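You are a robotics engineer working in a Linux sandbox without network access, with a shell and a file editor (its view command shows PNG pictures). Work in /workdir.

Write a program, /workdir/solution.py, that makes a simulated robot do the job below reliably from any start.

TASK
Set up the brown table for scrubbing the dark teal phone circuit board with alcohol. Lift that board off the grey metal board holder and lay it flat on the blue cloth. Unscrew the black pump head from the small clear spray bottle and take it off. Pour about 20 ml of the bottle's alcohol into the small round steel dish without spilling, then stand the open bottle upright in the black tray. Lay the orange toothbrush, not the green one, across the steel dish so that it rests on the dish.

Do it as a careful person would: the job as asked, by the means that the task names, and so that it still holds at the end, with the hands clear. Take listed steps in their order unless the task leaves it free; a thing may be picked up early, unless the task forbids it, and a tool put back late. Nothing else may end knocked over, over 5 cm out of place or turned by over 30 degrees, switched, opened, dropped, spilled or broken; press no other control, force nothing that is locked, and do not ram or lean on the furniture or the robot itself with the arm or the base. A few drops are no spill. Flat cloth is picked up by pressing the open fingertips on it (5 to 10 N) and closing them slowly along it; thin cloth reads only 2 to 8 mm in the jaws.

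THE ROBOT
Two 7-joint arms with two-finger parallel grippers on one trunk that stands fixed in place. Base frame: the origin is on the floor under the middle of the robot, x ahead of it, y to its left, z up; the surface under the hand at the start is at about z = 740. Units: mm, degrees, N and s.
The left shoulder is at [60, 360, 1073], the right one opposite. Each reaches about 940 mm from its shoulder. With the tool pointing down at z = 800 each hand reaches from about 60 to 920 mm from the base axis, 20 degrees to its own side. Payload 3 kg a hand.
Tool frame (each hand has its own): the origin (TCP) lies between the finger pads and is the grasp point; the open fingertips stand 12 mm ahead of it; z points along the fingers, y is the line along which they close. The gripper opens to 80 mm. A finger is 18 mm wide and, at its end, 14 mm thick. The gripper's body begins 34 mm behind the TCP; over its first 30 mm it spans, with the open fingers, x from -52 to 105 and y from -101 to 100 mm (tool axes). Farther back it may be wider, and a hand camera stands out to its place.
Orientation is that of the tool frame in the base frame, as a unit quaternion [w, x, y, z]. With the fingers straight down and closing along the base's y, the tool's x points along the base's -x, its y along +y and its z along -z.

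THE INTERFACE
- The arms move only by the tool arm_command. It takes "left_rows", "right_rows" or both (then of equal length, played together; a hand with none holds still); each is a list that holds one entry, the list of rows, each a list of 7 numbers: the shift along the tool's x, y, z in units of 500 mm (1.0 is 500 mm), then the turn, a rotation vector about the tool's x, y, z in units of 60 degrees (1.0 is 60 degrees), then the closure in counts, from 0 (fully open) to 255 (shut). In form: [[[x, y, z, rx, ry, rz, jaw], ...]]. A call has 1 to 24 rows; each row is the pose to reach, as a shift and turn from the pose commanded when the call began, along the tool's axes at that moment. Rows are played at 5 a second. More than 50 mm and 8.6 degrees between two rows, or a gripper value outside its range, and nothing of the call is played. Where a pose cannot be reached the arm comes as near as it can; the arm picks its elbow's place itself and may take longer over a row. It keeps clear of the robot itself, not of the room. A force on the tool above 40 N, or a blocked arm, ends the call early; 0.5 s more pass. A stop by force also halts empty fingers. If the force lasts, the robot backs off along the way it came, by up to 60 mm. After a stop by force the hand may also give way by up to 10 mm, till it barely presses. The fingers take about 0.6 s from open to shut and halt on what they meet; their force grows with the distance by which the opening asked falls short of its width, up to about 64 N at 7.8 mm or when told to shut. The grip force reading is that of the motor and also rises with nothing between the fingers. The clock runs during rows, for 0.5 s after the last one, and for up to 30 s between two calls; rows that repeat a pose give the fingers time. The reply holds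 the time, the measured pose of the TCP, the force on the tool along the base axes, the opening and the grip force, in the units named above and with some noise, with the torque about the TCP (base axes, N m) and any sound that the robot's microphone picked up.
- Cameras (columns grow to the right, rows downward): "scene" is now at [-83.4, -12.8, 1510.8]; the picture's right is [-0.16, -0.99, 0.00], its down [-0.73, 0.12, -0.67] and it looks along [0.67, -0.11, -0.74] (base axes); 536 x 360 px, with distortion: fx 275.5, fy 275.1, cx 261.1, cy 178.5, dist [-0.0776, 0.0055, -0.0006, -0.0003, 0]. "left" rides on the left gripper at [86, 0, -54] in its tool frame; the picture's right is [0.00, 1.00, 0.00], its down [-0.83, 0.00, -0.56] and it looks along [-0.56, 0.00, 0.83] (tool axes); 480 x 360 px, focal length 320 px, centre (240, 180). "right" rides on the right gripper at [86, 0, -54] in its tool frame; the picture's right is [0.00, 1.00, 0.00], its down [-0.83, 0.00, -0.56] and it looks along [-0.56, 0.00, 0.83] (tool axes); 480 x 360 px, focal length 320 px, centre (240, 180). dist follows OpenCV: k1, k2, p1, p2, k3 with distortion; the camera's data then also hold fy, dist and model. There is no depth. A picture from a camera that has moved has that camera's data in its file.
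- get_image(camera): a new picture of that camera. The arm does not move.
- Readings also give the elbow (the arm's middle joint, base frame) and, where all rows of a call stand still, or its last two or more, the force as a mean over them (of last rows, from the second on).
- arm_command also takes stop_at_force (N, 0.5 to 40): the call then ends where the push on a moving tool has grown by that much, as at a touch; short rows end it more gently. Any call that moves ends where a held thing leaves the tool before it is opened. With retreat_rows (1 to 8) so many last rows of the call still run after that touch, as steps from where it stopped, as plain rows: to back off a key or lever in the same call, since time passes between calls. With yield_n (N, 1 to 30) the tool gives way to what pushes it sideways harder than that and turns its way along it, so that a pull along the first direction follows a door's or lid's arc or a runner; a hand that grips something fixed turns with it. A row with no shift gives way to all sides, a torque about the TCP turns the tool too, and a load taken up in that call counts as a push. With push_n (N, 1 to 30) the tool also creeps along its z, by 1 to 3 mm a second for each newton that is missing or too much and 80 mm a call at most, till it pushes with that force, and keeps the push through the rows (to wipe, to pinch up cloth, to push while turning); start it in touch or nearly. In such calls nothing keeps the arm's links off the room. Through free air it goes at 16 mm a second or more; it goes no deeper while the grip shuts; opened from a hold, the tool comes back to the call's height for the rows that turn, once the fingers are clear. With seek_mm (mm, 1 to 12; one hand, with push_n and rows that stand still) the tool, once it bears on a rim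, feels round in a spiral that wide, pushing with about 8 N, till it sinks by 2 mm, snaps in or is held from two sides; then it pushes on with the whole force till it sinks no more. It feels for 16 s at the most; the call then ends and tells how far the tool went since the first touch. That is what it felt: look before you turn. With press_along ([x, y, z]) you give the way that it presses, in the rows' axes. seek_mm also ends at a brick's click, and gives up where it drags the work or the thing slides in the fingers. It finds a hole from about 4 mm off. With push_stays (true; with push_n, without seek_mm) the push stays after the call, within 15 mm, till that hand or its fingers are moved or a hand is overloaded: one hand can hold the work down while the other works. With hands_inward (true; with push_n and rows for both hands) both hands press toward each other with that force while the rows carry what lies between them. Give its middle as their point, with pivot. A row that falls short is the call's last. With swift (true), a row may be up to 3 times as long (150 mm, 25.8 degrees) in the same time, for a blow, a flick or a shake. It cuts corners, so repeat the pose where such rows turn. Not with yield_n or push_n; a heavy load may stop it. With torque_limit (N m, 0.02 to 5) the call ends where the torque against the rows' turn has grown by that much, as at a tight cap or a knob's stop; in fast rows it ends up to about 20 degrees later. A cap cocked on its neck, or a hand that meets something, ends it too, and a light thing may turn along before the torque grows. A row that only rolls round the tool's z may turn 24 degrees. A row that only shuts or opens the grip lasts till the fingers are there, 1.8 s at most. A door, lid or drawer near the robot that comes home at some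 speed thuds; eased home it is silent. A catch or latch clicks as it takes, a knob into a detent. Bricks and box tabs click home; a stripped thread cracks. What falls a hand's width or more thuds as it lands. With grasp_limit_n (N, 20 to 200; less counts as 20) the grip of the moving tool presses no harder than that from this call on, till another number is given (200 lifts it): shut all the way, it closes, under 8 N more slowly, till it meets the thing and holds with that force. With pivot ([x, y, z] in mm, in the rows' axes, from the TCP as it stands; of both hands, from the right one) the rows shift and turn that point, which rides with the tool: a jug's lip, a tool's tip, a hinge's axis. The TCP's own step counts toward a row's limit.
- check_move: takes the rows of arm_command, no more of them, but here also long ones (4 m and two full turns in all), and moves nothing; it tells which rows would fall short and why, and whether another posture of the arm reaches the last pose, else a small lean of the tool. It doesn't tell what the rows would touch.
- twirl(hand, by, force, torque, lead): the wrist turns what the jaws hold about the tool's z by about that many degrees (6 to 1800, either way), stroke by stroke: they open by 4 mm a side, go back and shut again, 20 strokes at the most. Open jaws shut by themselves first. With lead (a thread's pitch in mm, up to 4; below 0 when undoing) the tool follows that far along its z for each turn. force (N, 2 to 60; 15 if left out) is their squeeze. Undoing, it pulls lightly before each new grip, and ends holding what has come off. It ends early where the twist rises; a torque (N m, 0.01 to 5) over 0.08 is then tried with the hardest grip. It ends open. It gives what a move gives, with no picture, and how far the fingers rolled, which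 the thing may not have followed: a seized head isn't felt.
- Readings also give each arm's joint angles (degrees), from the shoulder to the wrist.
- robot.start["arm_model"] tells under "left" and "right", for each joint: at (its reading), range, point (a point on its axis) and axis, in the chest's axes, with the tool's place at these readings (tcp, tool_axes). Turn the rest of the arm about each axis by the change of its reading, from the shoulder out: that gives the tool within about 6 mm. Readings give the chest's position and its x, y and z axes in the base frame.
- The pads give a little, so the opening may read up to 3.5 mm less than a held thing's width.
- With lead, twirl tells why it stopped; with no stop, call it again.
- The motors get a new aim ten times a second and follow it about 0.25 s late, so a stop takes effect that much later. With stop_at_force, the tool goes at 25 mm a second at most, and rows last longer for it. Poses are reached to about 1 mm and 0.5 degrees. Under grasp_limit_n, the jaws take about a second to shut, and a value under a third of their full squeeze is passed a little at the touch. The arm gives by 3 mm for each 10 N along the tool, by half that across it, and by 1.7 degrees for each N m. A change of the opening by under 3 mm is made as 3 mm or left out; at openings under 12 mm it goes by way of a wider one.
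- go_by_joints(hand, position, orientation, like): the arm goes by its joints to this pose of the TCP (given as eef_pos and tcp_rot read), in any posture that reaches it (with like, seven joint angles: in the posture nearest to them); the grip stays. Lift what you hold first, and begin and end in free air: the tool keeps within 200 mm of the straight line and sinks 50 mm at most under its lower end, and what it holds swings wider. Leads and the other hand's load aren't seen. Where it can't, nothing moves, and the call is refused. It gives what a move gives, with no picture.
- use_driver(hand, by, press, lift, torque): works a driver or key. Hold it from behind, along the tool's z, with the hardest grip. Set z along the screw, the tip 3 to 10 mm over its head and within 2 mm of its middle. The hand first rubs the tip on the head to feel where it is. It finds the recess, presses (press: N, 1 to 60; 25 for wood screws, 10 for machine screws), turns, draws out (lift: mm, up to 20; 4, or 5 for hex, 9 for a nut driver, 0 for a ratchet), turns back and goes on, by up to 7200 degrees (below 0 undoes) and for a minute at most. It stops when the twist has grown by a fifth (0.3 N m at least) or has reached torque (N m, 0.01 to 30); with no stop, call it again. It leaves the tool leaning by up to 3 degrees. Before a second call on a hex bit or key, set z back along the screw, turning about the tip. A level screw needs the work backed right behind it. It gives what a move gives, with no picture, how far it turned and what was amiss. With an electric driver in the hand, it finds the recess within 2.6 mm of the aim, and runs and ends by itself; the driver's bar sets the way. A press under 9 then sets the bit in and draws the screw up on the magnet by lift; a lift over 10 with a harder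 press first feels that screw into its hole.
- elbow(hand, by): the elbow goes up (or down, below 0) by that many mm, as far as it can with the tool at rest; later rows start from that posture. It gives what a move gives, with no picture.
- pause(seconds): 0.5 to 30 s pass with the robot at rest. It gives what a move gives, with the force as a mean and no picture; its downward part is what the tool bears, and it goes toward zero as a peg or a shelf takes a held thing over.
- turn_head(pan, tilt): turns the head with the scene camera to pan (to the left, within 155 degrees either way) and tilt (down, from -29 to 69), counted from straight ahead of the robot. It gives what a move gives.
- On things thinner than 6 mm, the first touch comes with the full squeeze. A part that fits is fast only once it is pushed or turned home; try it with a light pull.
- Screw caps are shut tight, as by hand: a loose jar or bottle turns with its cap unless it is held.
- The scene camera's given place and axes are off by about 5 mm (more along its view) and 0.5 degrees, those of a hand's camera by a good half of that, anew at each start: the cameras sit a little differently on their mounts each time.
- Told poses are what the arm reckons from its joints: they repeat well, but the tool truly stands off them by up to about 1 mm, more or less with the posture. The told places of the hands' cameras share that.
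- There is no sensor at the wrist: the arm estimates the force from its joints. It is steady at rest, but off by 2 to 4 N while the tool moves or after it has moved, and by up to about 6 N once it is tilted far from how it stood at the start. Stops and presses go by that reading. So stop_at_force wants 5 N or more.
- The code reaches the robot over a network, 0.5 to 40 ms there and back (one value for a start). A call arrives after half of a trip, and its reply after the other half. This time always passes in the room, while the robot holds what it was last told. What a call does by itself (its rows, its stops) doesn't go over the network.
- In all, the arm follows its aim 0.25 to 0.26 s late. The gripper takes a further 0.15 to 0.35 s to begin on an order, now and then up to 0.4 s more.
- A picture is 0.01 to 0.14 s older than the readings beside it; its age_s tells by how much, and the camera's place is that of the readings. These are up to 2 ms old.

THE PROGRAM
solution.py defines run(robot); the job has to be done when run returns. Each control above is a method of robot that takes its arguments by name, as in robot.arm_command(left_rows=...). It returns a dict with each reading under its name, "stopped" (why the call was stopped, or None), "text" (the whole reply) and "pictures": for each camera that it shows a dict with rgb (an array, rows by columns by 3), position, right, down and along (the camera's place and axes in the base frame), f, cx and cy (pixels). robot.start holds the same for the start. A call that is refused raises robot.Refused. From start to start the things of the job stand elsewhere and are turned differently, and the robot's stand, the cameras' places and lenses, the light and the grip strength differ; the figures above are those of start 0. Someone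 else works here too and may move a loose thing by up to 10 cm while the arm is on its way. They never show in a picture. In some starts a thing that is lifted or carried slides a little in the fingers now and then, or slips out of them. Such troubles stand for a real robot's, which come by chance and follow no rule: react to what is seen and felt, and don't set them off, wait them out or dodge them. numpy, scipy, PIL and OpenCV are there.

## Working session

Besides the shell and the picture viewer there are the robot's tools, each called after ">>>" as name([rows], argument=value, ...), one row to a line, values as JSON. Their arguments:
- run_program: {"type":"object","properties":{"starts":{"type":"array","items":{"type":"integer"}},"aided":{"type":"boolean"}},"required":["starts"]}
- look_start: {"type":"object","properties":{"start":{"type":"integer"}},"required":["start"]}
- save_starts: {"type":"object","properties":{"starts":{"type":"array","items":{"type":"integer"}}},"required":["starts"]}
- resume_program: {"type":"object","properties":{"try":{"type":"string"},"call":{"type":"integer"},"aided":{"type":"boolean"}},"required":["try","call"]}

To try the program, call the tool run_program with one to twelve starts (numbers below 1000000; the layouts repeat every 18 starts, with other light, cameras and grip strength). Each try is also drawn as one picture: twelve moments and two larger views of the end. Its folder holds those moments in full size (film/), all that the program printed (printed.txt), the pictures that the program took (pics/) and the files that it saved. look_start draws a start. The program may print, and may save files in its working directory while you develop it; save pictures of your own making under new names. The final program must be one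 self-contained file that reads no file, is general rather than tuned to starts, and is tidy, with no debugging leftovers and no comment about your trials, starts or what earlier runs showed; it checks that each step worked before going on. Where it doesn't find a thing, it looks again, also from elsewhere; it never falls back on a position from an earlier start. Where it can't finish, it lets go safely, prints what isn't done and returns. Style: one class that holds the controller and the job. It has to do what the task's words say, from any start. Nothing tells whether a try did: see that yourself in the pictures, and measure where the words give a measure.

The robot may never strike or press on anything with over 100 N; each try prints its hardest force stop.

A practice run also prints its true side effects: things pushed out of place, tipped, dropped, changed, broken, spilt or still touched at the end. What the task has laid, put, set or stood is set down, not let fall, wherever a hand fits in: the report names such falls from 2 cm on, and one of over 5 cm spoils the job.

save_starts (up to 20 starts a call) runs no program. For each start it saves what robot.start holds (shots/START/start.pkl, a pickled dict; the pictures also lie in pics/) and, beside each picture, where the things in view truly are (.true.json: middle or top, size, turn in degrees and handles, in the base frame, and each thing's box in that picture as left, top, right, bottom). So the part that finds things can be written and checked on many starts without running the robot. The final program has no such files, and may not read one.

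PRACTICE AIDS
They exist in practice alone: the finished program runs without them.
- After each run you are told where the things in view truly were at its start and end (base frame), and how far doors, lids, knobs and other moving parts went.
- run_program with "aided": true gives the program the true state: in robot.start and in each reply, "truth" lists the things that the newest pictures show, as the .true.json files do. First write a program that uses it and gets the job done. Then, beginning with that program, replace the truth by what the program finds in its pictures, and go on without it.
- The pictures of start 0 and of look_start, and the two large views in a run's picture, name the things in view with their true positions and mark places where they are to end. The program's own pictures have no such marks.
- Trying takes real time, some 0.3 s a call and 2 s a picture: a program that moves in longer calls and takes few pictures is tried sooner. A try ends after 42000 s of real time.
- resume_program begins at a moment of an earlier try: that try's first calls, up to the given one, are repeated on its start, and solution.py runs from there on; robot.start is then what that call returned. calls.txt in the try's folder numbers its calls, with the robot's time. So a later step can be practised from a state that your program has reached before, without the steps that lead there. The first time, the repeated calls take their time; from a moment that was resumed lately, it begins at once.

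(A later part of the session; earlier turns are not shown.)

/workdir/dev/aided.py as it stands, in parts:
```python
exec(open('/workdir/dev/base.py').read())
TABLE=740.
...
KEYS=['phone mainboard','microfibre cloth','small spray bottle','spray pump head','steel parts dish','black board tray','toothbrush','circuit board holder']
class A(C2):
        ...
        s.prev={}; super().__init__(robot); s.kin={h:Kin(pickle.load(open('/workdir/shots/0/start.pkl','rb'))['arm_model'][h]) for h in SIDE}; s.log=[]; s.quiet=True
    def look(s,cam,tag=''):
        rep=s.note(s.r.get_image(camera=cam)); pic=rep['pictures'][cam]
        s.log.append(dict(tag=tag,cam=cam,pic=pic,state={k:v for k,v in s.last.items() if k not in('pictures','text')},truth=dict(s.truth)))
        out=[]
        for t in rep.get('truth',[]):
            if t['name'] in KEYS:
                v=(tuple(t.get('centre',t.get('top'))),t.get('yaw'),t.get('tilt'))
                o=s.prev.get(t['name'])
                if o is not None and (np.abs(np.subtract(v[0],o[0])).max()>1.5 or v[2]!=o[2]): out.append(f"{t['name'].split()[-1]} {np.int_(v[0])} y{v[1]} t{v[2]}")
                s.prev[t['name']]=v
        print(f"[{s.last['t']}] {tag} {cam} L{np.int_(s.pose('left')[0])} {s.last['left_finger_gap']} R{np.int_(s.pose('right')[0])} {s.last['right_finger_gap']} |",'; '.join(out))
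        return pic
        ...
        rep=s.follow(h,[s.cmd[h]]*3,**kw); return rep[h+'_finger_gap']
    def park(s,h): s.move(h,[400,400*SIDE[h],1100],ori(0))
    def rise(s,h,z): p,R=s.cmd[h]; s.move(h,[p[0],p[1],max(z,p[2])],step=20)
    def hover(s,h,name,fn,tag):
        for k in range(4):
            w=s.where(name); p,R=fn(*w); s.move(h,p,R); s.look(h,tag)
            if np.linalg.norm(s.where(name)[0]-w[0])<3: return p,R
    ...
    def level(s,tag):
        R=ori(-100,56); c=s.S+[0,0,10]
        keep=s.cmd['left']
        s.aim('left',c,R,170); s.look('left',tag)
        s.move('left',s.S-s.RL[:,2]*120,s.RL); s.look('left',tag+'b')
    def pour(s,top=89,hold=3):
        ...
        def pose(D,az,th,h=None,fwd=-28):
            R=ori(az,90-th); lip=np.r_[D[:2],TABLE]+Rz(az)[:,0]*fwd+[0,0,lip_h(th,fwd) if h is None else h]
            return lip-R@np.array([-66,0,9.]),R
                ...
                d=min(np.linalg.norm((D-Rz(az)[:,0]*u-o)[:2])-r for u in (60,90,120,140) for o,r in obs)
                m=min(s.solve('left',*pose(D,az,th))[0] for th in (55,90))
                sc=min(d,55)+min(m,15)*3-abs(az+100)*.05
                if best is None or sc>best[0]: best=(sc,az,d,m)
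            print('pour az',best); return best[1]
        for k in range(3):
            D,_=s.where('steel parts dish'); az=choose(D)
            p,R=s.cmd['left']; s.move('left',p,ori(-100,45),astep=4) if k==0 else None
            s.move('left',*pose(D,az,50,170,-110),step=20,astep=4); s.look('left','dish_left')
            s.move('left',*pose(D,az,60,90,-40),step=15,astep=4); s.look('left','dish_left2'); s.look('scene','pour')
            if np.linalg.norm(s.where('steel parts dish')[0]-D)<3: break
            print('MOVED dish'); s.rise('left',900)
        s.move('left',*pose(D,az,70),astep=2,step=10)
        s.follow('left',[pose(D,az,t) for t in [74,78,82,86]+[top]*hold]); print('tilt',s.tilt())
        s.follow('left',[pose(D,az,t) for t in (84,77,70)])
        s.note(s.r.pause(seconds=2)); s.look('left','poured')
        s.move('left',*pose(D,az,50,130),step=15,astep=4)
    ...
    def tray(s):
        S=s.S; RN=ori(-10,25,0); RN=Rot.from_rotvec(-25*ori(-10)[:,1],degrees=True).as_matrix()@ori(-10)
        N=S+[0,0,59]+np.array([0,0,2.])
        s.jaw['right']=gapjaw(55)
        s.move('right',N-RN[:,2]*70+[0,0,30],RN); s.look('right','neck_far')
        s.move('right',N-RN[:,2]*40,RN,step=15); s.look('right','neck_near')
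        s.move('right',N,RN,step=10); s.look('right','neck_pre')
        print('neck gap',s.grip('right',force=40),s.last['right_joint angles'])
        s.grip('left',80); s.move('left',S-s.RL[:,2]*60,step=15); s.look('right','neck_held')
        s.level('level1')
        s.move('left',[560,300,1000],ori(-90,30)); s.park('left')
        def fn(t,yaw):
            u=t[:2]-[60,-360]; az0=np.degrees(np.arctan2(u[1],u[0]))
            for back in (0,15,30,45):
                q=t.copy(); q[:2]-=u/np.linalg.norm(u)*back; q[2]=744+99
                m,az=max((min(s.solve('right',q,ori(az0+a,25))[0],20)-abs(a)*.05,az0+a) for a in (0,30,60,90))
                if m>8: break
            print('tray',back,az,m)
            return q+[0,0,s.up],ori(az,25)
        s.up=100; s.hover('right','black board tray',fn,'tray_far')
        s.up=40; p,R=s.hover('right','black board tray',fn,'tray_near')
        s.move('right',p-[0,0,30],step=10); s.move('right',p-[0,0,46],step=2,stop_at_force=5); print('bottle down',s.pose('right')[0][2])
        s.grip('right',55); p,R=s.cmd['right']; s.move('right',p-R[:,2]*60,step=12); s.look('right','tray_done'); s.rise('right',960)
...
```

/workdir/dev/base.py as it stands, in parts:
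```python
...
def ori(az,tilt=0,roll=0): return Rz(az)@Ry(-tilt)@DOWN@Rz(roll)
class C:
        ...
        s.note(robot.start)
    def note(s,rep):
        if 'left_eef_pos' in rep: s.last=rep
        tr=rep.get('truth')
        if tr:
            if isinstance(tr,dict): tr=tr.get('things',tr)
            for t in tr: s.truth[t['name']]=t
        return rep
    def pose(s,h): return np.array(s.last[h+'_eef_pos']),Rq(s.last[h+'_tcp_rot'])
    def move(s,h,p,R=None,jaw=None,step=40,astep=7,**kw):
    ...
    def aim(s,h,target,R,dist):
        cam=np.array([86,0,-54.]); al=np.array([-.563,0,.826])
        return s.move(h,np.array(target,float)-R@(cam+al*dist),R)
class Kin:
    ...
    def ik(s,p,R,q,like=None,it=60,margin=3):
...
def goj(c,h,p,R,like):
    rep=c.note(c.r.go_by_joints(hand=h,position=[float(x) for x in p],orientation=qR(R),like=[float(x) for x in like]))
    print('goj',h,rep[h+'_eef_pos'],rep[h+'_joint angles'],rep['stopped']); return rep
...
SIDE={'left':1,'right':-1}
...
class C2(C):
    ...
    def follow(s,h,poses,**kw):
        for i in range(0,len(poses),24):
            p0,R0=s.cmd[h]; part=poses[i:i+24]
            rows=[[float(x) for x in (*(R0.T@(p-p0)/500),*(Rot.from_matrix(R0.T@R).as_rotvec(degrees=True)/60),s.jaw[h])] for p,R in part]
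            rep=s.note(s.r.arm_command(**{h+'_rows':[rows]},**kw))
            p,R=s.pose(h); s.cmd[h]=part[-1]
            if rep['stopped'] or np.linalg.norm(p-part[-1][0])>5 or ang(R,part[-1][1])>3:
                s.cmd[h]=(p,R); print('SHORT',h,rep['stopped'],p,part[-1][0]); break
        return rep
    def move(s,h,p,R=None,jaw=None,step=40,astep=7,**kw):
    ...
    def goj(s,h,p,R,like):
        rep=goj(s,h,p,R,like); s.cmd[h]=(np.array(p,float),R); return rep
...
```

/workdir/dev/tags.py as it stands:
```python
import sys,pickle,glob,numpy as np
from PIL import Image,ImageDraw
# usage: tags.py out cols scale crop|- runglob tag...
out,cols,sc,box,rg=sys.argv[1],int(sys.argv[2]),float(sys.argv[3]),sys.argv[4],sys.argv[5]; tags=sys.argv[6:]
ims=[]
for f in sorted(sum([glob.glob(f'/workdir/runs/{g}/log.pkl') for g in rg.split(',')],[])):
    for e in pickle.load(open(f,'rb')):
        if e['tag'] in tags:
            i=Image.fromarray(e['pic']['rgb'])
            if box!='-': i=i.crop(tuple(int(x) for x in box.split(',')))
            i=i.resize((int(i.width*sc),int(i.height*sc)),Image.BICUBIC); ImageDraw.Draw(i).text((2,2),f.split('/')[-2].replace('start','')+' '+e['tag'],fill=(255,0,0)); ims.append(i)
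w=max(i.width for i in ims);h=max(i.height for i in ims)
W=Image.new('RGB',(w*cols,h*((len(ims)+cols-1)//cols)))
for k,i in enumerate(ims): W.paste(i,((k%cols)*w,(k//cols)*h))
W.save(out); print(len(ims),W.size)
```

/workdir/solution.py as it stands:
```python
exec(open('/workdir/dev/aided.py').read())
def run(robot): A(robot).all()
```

View /workdir/start0/pics/000_scene.png

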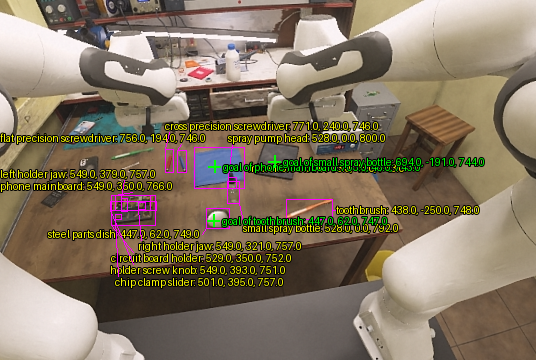

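```bash
cd /workdir; ls runs/012_start1 runs/012_start1/film; cat runs/012_start1/printed.txt | cut -c1-220; python3 -c "
import json;d=json.load(open('shots/0/pics/000_scene.true.json'))
print(type(d)); 
for t in (d if isinstance(d,list) else d['things']): print(t)"
```

```text
runs/012_start1:
calls.txt
film
film.png
log.pkl
pics
printed.txt
solution.py

runs/012_start1/film:
00_0s.png
01_12s.png
02_23s.png
03_46s.png
04_102s.png
05_113s.png
06_138s.png
07_152s.png
08_172s.png
09_206s.png
10_229s.png
11_241s.png
[5.0] survey scene L[ 399  399 1099] 80.0 R[ 400 -399 1100] 80.0 | 
[7.9] board_far left L[569 241 919] 80.0 R[ 400 -399 1100] 80.0 | 
[11.8] board_near left L[621 226 825] 64.0 R[ 400 -399 1100] 80.0 | toothbrush [930 300 748] y-82.0 t0
[12.8] board_pre left L[620 229 789] 64.0 R[ 400 -399 1100] 80.0 | toothbrush [ 702 -288  748] y52.0 t0; toothbrush [930 300 748] y-82.0 t0
board gap 49.6 [620.6 229.5 773.8]
[18.2] board_held left L[620 228 799] 49.6 R[ 400 -399 1100] 80.0 | mainboard [621 220 792] y-90.0 t1; toothbrush [ 702 -288  748] y52.0 t0; toothbrush [930 300 748] y-82.0 t0
[19.9] board_held left L[620 228 903] 49.6 R[ 400 -399 1100] 80.0 | mainboard [620 220 896] y-90.0 t1; toothbrush [ 702 -288  748] y52.0 t0; toothbrush [930 300 748] y-82.0 t0
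back 10
[23.4] cloth_far left L[793 -45 903] 49.6 R[ 400 -399 1100] 80.0 | mainboard [801 -50 896] y-29.0 t1; toothbrush [ 702 -288  748] y52.0 t0; toothbrush [930 300 748] y-82.0 t0
back 10
[25.3] cloth_near left L[794 -46 814] 49.6 R[ 400 -399 1100] 80.0 | mainboard [802 -51 806] y-29.0 t1; toothbrush [ 702 -288  748] y52.0 t0; toothbrush [930 300 748] y-82.0 t0
SHORT left stopped in row 6 (left hand): the force on the tool changed by as much as was asked; the commanded pose now lies on the row's line, as far along as the tool got [794.5 -47.3 757.9] [794.25454356 -47.1505679  7
board down 3.308890084531299
[35.8] board_done left L[794 -47 850] 64.4 R[ 400 -399 1100] 80.0 | mainboard [802 -53 747] y-28.0 t0; toothbrush [ 702 -288  748] y52.0 t0; toothbrush [930 300 748] y-82.0 t0
[46.3] bottle_far right L[598 187 884] 64.4 R[ 540 -139 1003] 80.0 | toothbrush [ 702 -288  748] y52.0 t0; toothbrush [930 300 748] y-82.0 t0
[48.1] bottle_near right L[598 186 884] 64.4 R[ 600 -129  905] 60.0 | toothbrush [ 702 -288  748] y52.0 t0; toothbrush [930 300 748] y-82.0 t0
[50.1] bottle_pre right L[598 186 884] 64.4 R[ 600 -128  843] 60.0 | toothbrush [ 702 -288  748] y52.0 t0; toothbrush [930 300 748] y-82.0 t0
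cap gap 24.1
[54.4] bottle_held right L[598 186 884] 64.4 R[ 599 -128  873] 24.1 | bottle [ 600 -129  823] y-90.0 t0; toothbrush [ 702 -288  748] y52.0 t0; head [ 600 -129  831] y-90.0 t0; toothbrush [930 300 748] y-82.0 t0
[56.4] bottle_held right L[598 186 884] 64.4 R[559 -29 950] 24.1 | bottle [560 -30 899] y-90.0 t0; toothbrush [ 702 -288  748] y52.0 t0; head [560 -30 907] y-90.0 t0; toothbrush [930 300 748] y-82.0 t0
SHORT left None [576.7  53.5 934.7] [573.38396631  45.90424479 935.27549589]
[57.9] level0 left L[576  53 934] 64.4 R[560 -34 951] 24.1 | bottle [561 -34 900] y-90.0 t1; toothbrush [ 702 -288  748] y52.0 t0; head [561 -34 908] y-90.0 t1
SHORT left None [578.2  80.8 886.9] [580.83778132  88.17693036 885.        ]
[59.5] level0b left L[578  80 886] 64.4 R[559 -30 950] 24.1 | bottle [560 -30 899] y-90.0 t0; head [560 -30 907] y-90.0 t0; toothbrush [930 300 748] y-82.0 t0
[60.6] take_near left L[570  29 884] 64.4 R[559 -30 950] 24.1 | toothbrush [ 702 -288  748] y52.0 t0
body gap 36.3
[64.0] left_held left L[559 -29 883] 36.3 R[559 -30 950] 24.1 | 
it has come off its thread and is still held -630.0 stopped: it has come off its thread and is still held
[101.7] twirled right L[559 -29 885] 36.1 R[559 -29 960] 23.9 | head [560 -29 918] y-180.0 t0
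[101.7] left_held left L[559 -29 885] 36.1 R[559 -29 960] 23.9 | 
SHORT right stopped in row 9 (right hand): the force on the tool changed by as much as was asked; the commanded pose now lies on the row's line, as far along as the tool got [559.6 -29.3 954.1] [559.5 -29.3 952. ]
[105.9] cap_loose right L[559 -28 883] 36.1 R[559 -29 954] 60.0 | head [560 -30 912] y-180.0 t0
[-49.4, 45.6, 51.9, 117.0, 55.7, 72.6, 41.6]
[122.9] cap_side_far right L[559 -28 883] 36.1 R[ 586 -177  954] 60.0 | 
[124.0] cap_side_near right L[559 -28 883] 36.1 R[569 -79 954] 60.0 | 
cap gap 24.1
[131.5] pump_held right L[559 -29 883] 36.1 R[ 559  -30 1070] 24.1 | head [ 559  -30 1027] y-180.0 t0
spot (60.0, np.float64(530.0), -150, 0)
[140.2] pump_over right L[559 -28 883] 36.1 R[ 530 -148  829] 24.1 | head [ 573 -149  829] y-90.0 t91
SHORT right stopped in row 6 (right hand): the force on the tool changed by as much as was asked; the commanded pose now lies on the row's line, as far along as the tool got [ 531.5 -149.2  752.9] [ 530. -150.  748.]
[146.3] pump_done right L[559 -29 883] 36.1 R[ 531 -149  849] 50.2 | head [ 574 -147  753] y-90.0 t90
[151.7] prepour scene L[559 -29 883] 36.1 R[ 397 -398 1100] 50.2 | 
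pour az (97.5, -150, np.float64(56.24937974701841), np.float64(31.92409597883273))
SHORT left None [739.2 141.6 874.7] [764.05814859 162.17201087 874.47041775]
[161.2] dish_left left L[739 141 874] 36.1 R[ 398 -398 1100] 50.2 | bottle [729 134 884] y-125.0 t50; toothbrush [930 300 748] y-82.0 t0
[163.0] dish_left2 left L[707 129 804] 36.1 R[ 398 -398 1100] 50.2 | bottle [696 123 812] y-127.0 t59; toothbrush [ 702 -288  748] y52.0 t0; toothbrush [930 300 748] y-82.0 t0
[163.0] pour scene L[707 129 804] 36.1 R[ 398 -398 1100] 50.2 | toothbrush [ 702 -288  748] y52.0 t0; toothbrush [930 300 748] y-82.0 t0
tilt 88.94472832332005
[170.4] poured left L[700 125 772] 35.9 R[ 398 -398 1100] 50.2 | bottle [688 118 777] y-118.0 t69; toothbrush [ 702 -288  748] y52.0 t0; toothbrush [930 300 748] y-82.0 t0
[180.0] left_held left L[558 -28 883] 35.9 R[ 398 -398 1100] 50.2 | bottle [558 -30 899] y-88.0 t1; toothbrush [ 702 -288  748] y52.0 t0
[183.5] neck_far right L[558 -29 884] 35.9 R[ 529  -25 1039] 55.1 | bottle [558 -30 899] y-88.0 t0
[184.8] neck_near right L[558 -28 884] 35.9 R[543 -28 981] 55.1 | 
[187.1] neck_pre right L[558 -29 884] 35.9 R[559 -29 946] 55.1 | 
SHORT right None [560.3 -29.9 952.1] [560. -30. 946.]
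neck gap 17.9 [-70.0, -44.9, 105.4, 125.6, 45.5, 31.1, 19.6]
[192.7] neck_held right L[569  29 884] 79.6 R[559 -30 945] 17.9 | bottle [557 -30 890] y-87.0 t0
SHORT left None [574.5  51.9 927.5] [573.38396631  45.90424479 935.27549589]
[194.3] level1 left L[574  51 927] 79.6 R[559 -31 954] 17.9 | bottle [558 -27 899] y-87.0 t4
SHORT left None [579.1  83.6 893.3] [580.83778132  88.17693036 885.        ]
[195.9] level1b left L[579  83 893] 79.6 R[559 -29 945] 17.9 | bottle [557 -30 890] y-87.0 t0; toothbrush [930 300 748] y-82.0 t0
tray 0 -12.86710414001906 20.0
SHORT right None [ 651.2 -494.9  937. ] [ 651. -495.  943.]
[205.9] tray_far right L[ 400  399 1099] 79.6 R[ 651 -494  937] 17.9 | bottle [ 649 -495  882] y-90.0 t1; toothbrush [ 702 -288  748] y52.0 t0
tray 0 -12.86710414001906 20.0
[206.9] tray_near right L[ 400  399 1099] 79.6 R[ 650 -495  882] 17.9 | bottle [ 648 -495  828] y-90.0 t1
SHORT right stopped in row 3 (right hand): the force on the tool changed by as much as was asked; the commanded pose now lies on the row's line, as far along as the tool got [ 650.7 -495.1  851.3] [ 651. -495.  837.]
bottle down 851.3
[212.5] tray_done right L[ 401  399 1099] 79.6 R[ 625 -489  906] 54.9 | bottle [ 647 -495  796] y-90.0 t0
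[215.5] brush_far right L[ 401  399 1099] 79.6 R[ 631 -300  925] 54.9 | 
[217.5] brush_near right L[ 401  399 1099] 79.6 R[ 695 -297  823] 40.9 | 
[218.8] brush_pre right L[ 401  399 1099] 79.6 R[ 694 -297  768] 40.9 | 
brush gap 12.3 [ 695.4 -297.6  753.9]
[224.6] brush_held right L[ 401  399 1099] 79.6 R[ 694 -297  779] 12.3 | toothbrush [ 702 -288  773] y52.0 t0
[226.5] brush_held right L[ 401  399 1099] 79.6 R[ 694 -297  900] 12.3 | toothbrush [ 702 -288  895] y52.0 t0
[229.1] brushdish_far right L[ 400  399 1099] 79.6 R[621  79 901] 12.3 | toothbrush [631  87 896] y38.0 t0
[230.0] brushdish_near right L[ 400  399 1100] 79.6 R[621  79 823] 12.3 | toothbrush [630  87 817] y38.0 t0; toothbrush [930 300 748] y-82.0 t0
SHORT right stopped in row 8 (right hand): the force on the tool changed by as much as was asked; the commanded pose now lies on the row's line, as far along as the tool got [621.6  79.  769.8] [620.   79.  764.5]
brush down 16.299999999999955
[237.8] brush_done right L[ 401  399 1099] 79.6 R[620  78 899] 30.2 | toothbrush [631  87 761] y38.0 t6
[241.3] end scene L[ 401  399 1099] 79.6 R[ 398 -399 1098] 30.2 | 
<class 'dict'>
{'name': 'phone mainboard', 'centre': [549.0, 350.0, 766.0], 'size': [118.0, 50.0, 3.0], 'yaw': -90.0, 'tilt': 1, 'foot_top_z': [763.0, 769.0], 'box': [115, 195, 150, 210]}
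{'name': 'microfibre cloth', 'centre': [703.0, 48.0, 743.0], 'corners': [[795.0, -42.0, 743.0], [791.0, 143.0, 743.0], [605.0, 141.0, 743.0], [609.0, -45.0, 743.0]], 'top_z': 745.0, 'own_corners': [[605.0, 141.0, 743.0], [609.0, -45.0, 743.0], [795.0, -42.0, 743.0], [791.0, 143.0, 743.0]], 'lies_open': 1.0, 'box': [194, 147, 244, 188]}
{'name': 'small spray bottle', 'centre': [528.0, 0.0, 792.0], 'size': [38.0, 38.0, 104.0], 'yaw': -90.0, 'tilt': 0, 'foot_top_z': [740.0, 844.0], 'box': [227, 181, 239, 203]}
{'name': 'steel parts dish', 'centre': [447.0, 62.0, 749.0], 'size': [80.0, 80.0, 19.0], 'yaw': -167.0, 'tilt': 0, 'foot_top_z': [740.0, 759.0], 'box': [206, 208, 229, 228]}
{'name': 'black board tray', 'top': [694.0, -191.0, 744.0], 'size': [136.0, 176.0], 'yaw': -112.0}
{'name': 'toothbrush', 'centre': [438.0, -250.0, 748.0], 'size': [179.0, 15.0, 16.0], 'yaw': -76.0, 'tilt': 0, 'foot_top_z': [740.0, 756.0], 'box': [286, 199, 332, 219]}
{'name': 'spray pump head', 'centre': [528.0, 0.0, 800.0], 'size': [25.0, 25.0, 106.0], 'yaw': -90.0, 'tilt': 0, 'foot_top_z': [747.0, 853.0], 'box': [228, 177, 236, 188]}
{'name': 'right holder jaw', 'centre': [549.0, 321.0, 757.0], 'moves': 'slides', 'axis': [0.0, -1.0, 0.0], 'now': 0.0, 'shut_open': [-4.0, 16.0], 'box': [138, 202, 145, 209]}
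{'name': 'flat precision screwdriver', 'centre': [756.0, 194.0, 746.0], 'size': [131.0, 14.0, 12.0], 'yaw': 14.0, 'tilt': 0, 'foot_top_z': [740.0, 752.0], 'box': [177, 150, 186, 172]}
{'name': 'cross precision screwdriver', 'centre': [771.0, 240.0, 746.0], 'size': [131.0, 14.0, 12.0], 'yaw': -6.0, 'tilt': 0, 'foot_top_z': [740.0, 752.0], 'box': [165, 149, 173, 172]}
{'name': 'circuit board holder', 'centre': [529.0, 350.0, 752.0], 'size': [136.0, 93.0, 24.0], 'yaw': -90.0, 'tilt': 0, 'foot_top_z': [740.0, 763.0], 'box': [111, 195, 155, 225]}
{'name': 'left holder jaw', 'centre': [549.0, 379.0, 757.0], 'moves': 'slides', 'axis': [0.0, 1.0, 0.0], 'now': 0.0, 'shut_open': [-4.0, 16.0], 'box': [121, 198, 127, 211]}
{'name': 'holder screw knob', 'centre': [549.0, 393.0, 751.0], 'handles': [[549.0, 430.0, 751.0]], 'moves': 'turns', 'axis': [0.0, 1.0, 0.0], 'pivot': [549.0, 430.0, 751.0], 'now': 0.0, 'shut_open': [-480.0, 1920.0], 'box': [110, 201, 156, 210]}
{'name': 'cotton swab', 'centre': [726.0, 368.0, 742.0], 'size': [74.0, 4.0, 4.0], 'yaw': -96.0, 'tilt': 15, 'foot_top_z': [739.0, 745.0]}
{'name': 'chip clamp slider', 'centre': [501.0, 395.0, 757.0], 'handles': [[501.0, 395.0, 758.0]], 'moves': 'slides', 'axis': [0.0, -1.0, 0.0], 'now': 0.0, 'shut_open': [0.0, 20.0], 'box': [115, 214, 121, 219]}
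{'name': 'cotton swab', 'centre': [688.0, 429.0, 742.0], 'size': [74.0, 4.0, 4.0], 'yaw': -138.0, 'tilt': 15, 'foot_top_z': [739.0, 745.0]}
```

```bash
cd /workdir; python3 dev/tags.py pics/m1.png 4 0.9 - 012_start1 survey board_far board_near board_pre board_held cloth_far cloth_near board_done bottle_far bottle_near bottle_pre; python3 dev/tags.py pics/m2.png 4 0.9 - 012_start1 bottle_held level0 level0b take_near left_held twirled cap_loose cap_side_far cap_side_near pump_held pump_over pump_done
```

```text
12 (1928, 972)
15 (1728, 1296)
```

View /workdir/pics/m1.png

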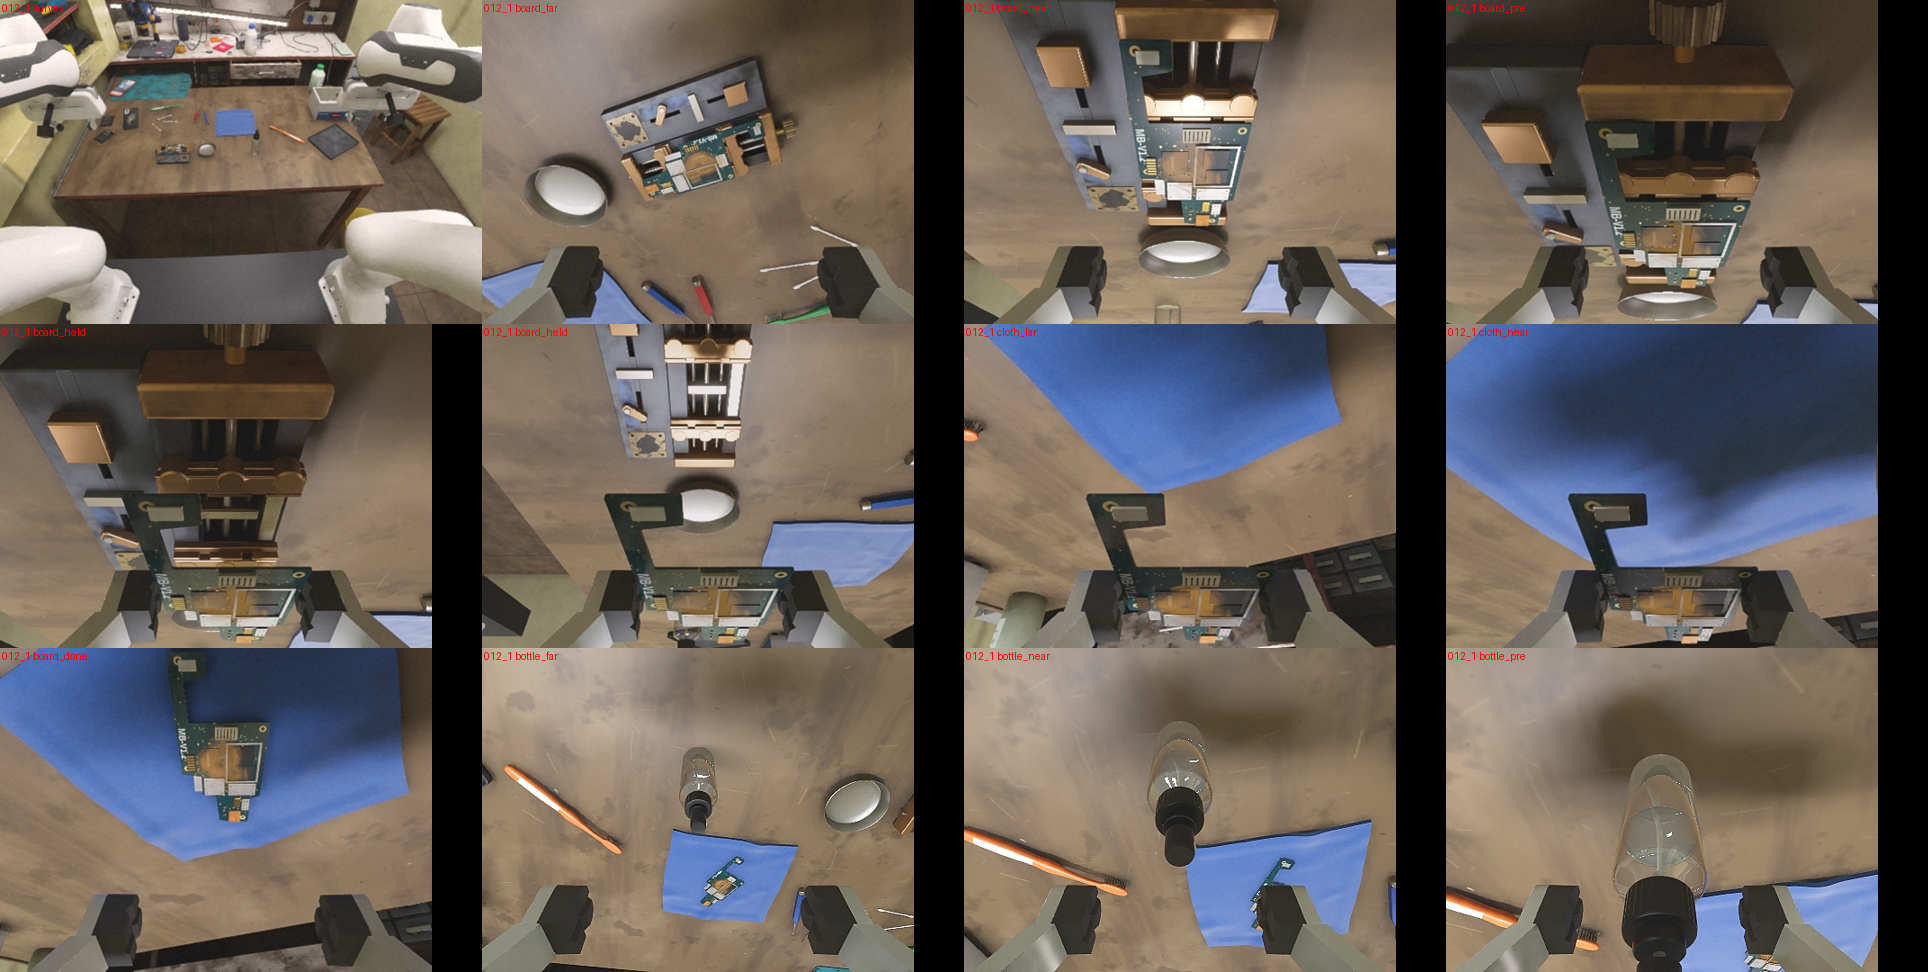

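View /workdir/pics/m2.png

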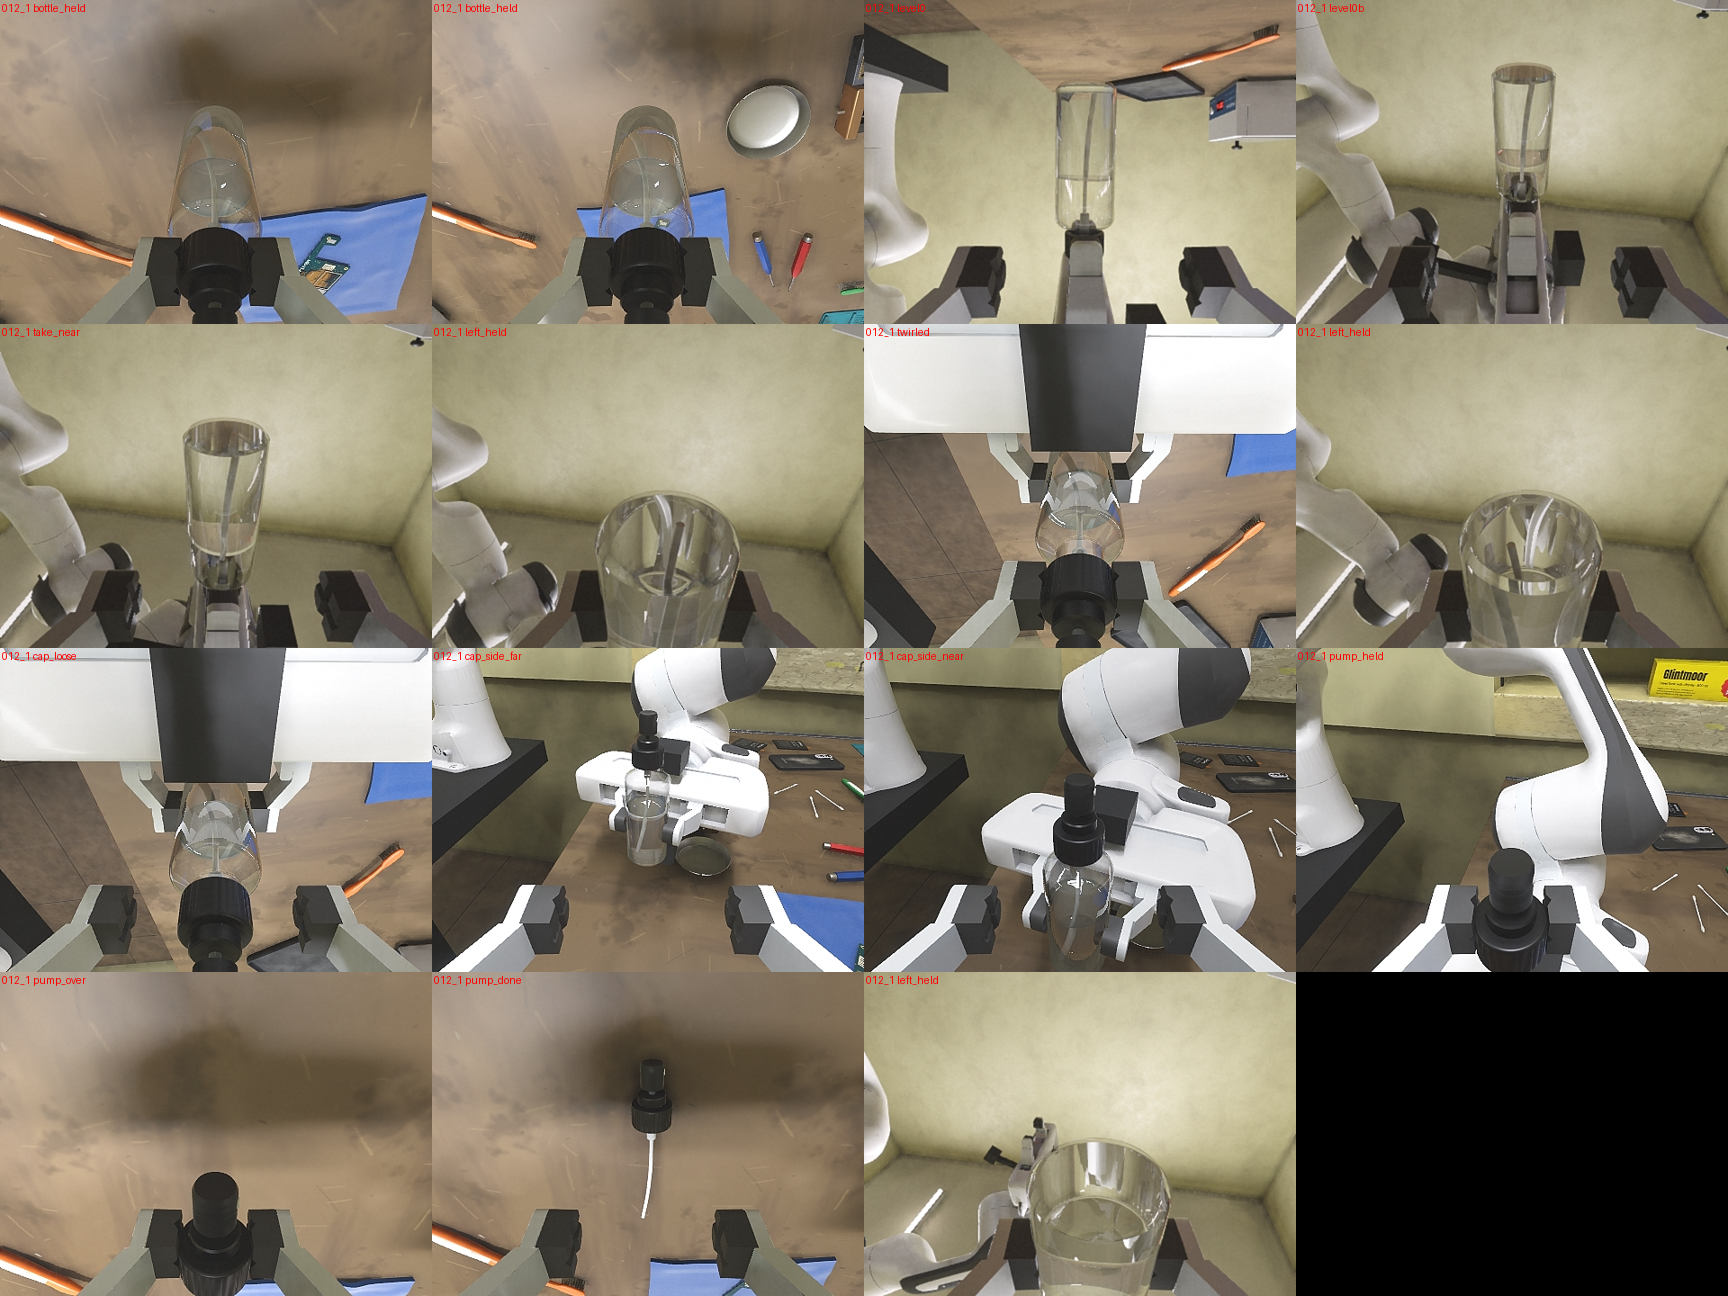

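```bash
cd /workdir; python3 - <<'E'
s=open('dev/aided.py').read()
s=s.replace("""            if t['name'] in KEYS:
                v=""","""            if t['name'] in KEYS and not (t['name']=='toothbrush' and t['centre'][0]>780 and t['centre'][1]>200):
                v=""")
s=s.replace("""    def look(s,cam,tag=''):
""","""    def note(s,rep):
        if 'left_eef_pos' in rep: s.last=rep
        for t in rep.get('truth') or []:
            if t['name']=='toothbrush' and t['centre'][0]>780 and t['centre'][1]>200: continue
            s.truth[t['name']]=t
        return rep
    def look(s,cam,tag=''):
""")
s=s.replace("""    def park(s,h): s.move(h,[400,400*SIDE[h],1100],ori(0))""","""    def park(s,h):
        p=np.array([400,400*SIDE[h],1100.]); s.move(h,p,ori(0))
        q=np.array(s.last[h+'_joint angles'])
        if abs(q[2])>25:
            print('reset',h,q); s.goj(h,p,ori(0),[-7,-15,0,130,0,60,-7])""")
s=s.replace("""        R=ori(-100,56); c=s.S+[0,0,10]
        keep=s.cmd['left']
        s.aim('left',c,R,170); s.look('left',tag)
        s.move('left',s.S-s.RL[:,2]*120,s.RL); s.look('left',tag+'b')""","""        R=ori(-100,78)
        for dz in (0,-12):
            s.move('left',s.S-s.RL[:,2]*165+[0,0,80+dz],R); s.look('left',tag)
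        s.move('left',s.S-s.RL[:,2]*165,s.RL)""")
s=s.replace("N=S+[0,0,59]+np.array([0,0,2.])","N=S+[0,0,38]")
s=s.replace("q[2]=744+99","q[2]=744+76")
s=s.replace("s.move('left',*pose(D,az,50,170,-110),step=20,astep=4); s.look('left','dish_left')","s.move('left',*pose(D,az,55,150,-60),step=20,astep=4); s.look('left','dish_left')")
s=s.replace("s.move('left',S-s.RL[:,2]*60,step=15); s.look('right','neck_held')","s.move('left',S-s.RL[:,2]*60,step=15); s.move('left',S-s.RL[:,2]*165); s.look('right','neck_held')")
open('dev/aided.py','w').write(s)
b=open('dev/base.py').read()
b=b.replace("print('SHORT',h,rep['stopped'],p,part[-1][0])","print('SHORT',h,(rep['stopped'] or '')[:90],p,np.round(part[-1][0]))")
open('dev/base.py','w').write(b)
E
cat solution.py; python3 - <<'E'
exec(open('/workdir/dev/base.py').read())
m=pickle.load(open('/workdir/shots/0/start.pkl','rb'))['arm_model']
K=Kin(m['right']); print(K.rng)
print(K.ik(np.array([400,-400,1100.]),ori(0),[0,-10,0,130,0,60,0])[:2])
E
```

```text
exec(open('/workdir/dev/aided.py').read())
def run(robot): A(robot).all()
[[-164.  164.]
 [ -99.   99.]
 [-164.  164.]
 [   6.  174.]
 [-164.  164.]
 [ -33.  179.]
 [-209.  119.]]
(array([ -2.85918597, -38.76227658,  -3.3570279 , 150.21496815,
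        -2.26450576,  68.50995202,  -4.64857642]), np.float64(5.134358118849141e-13))
```

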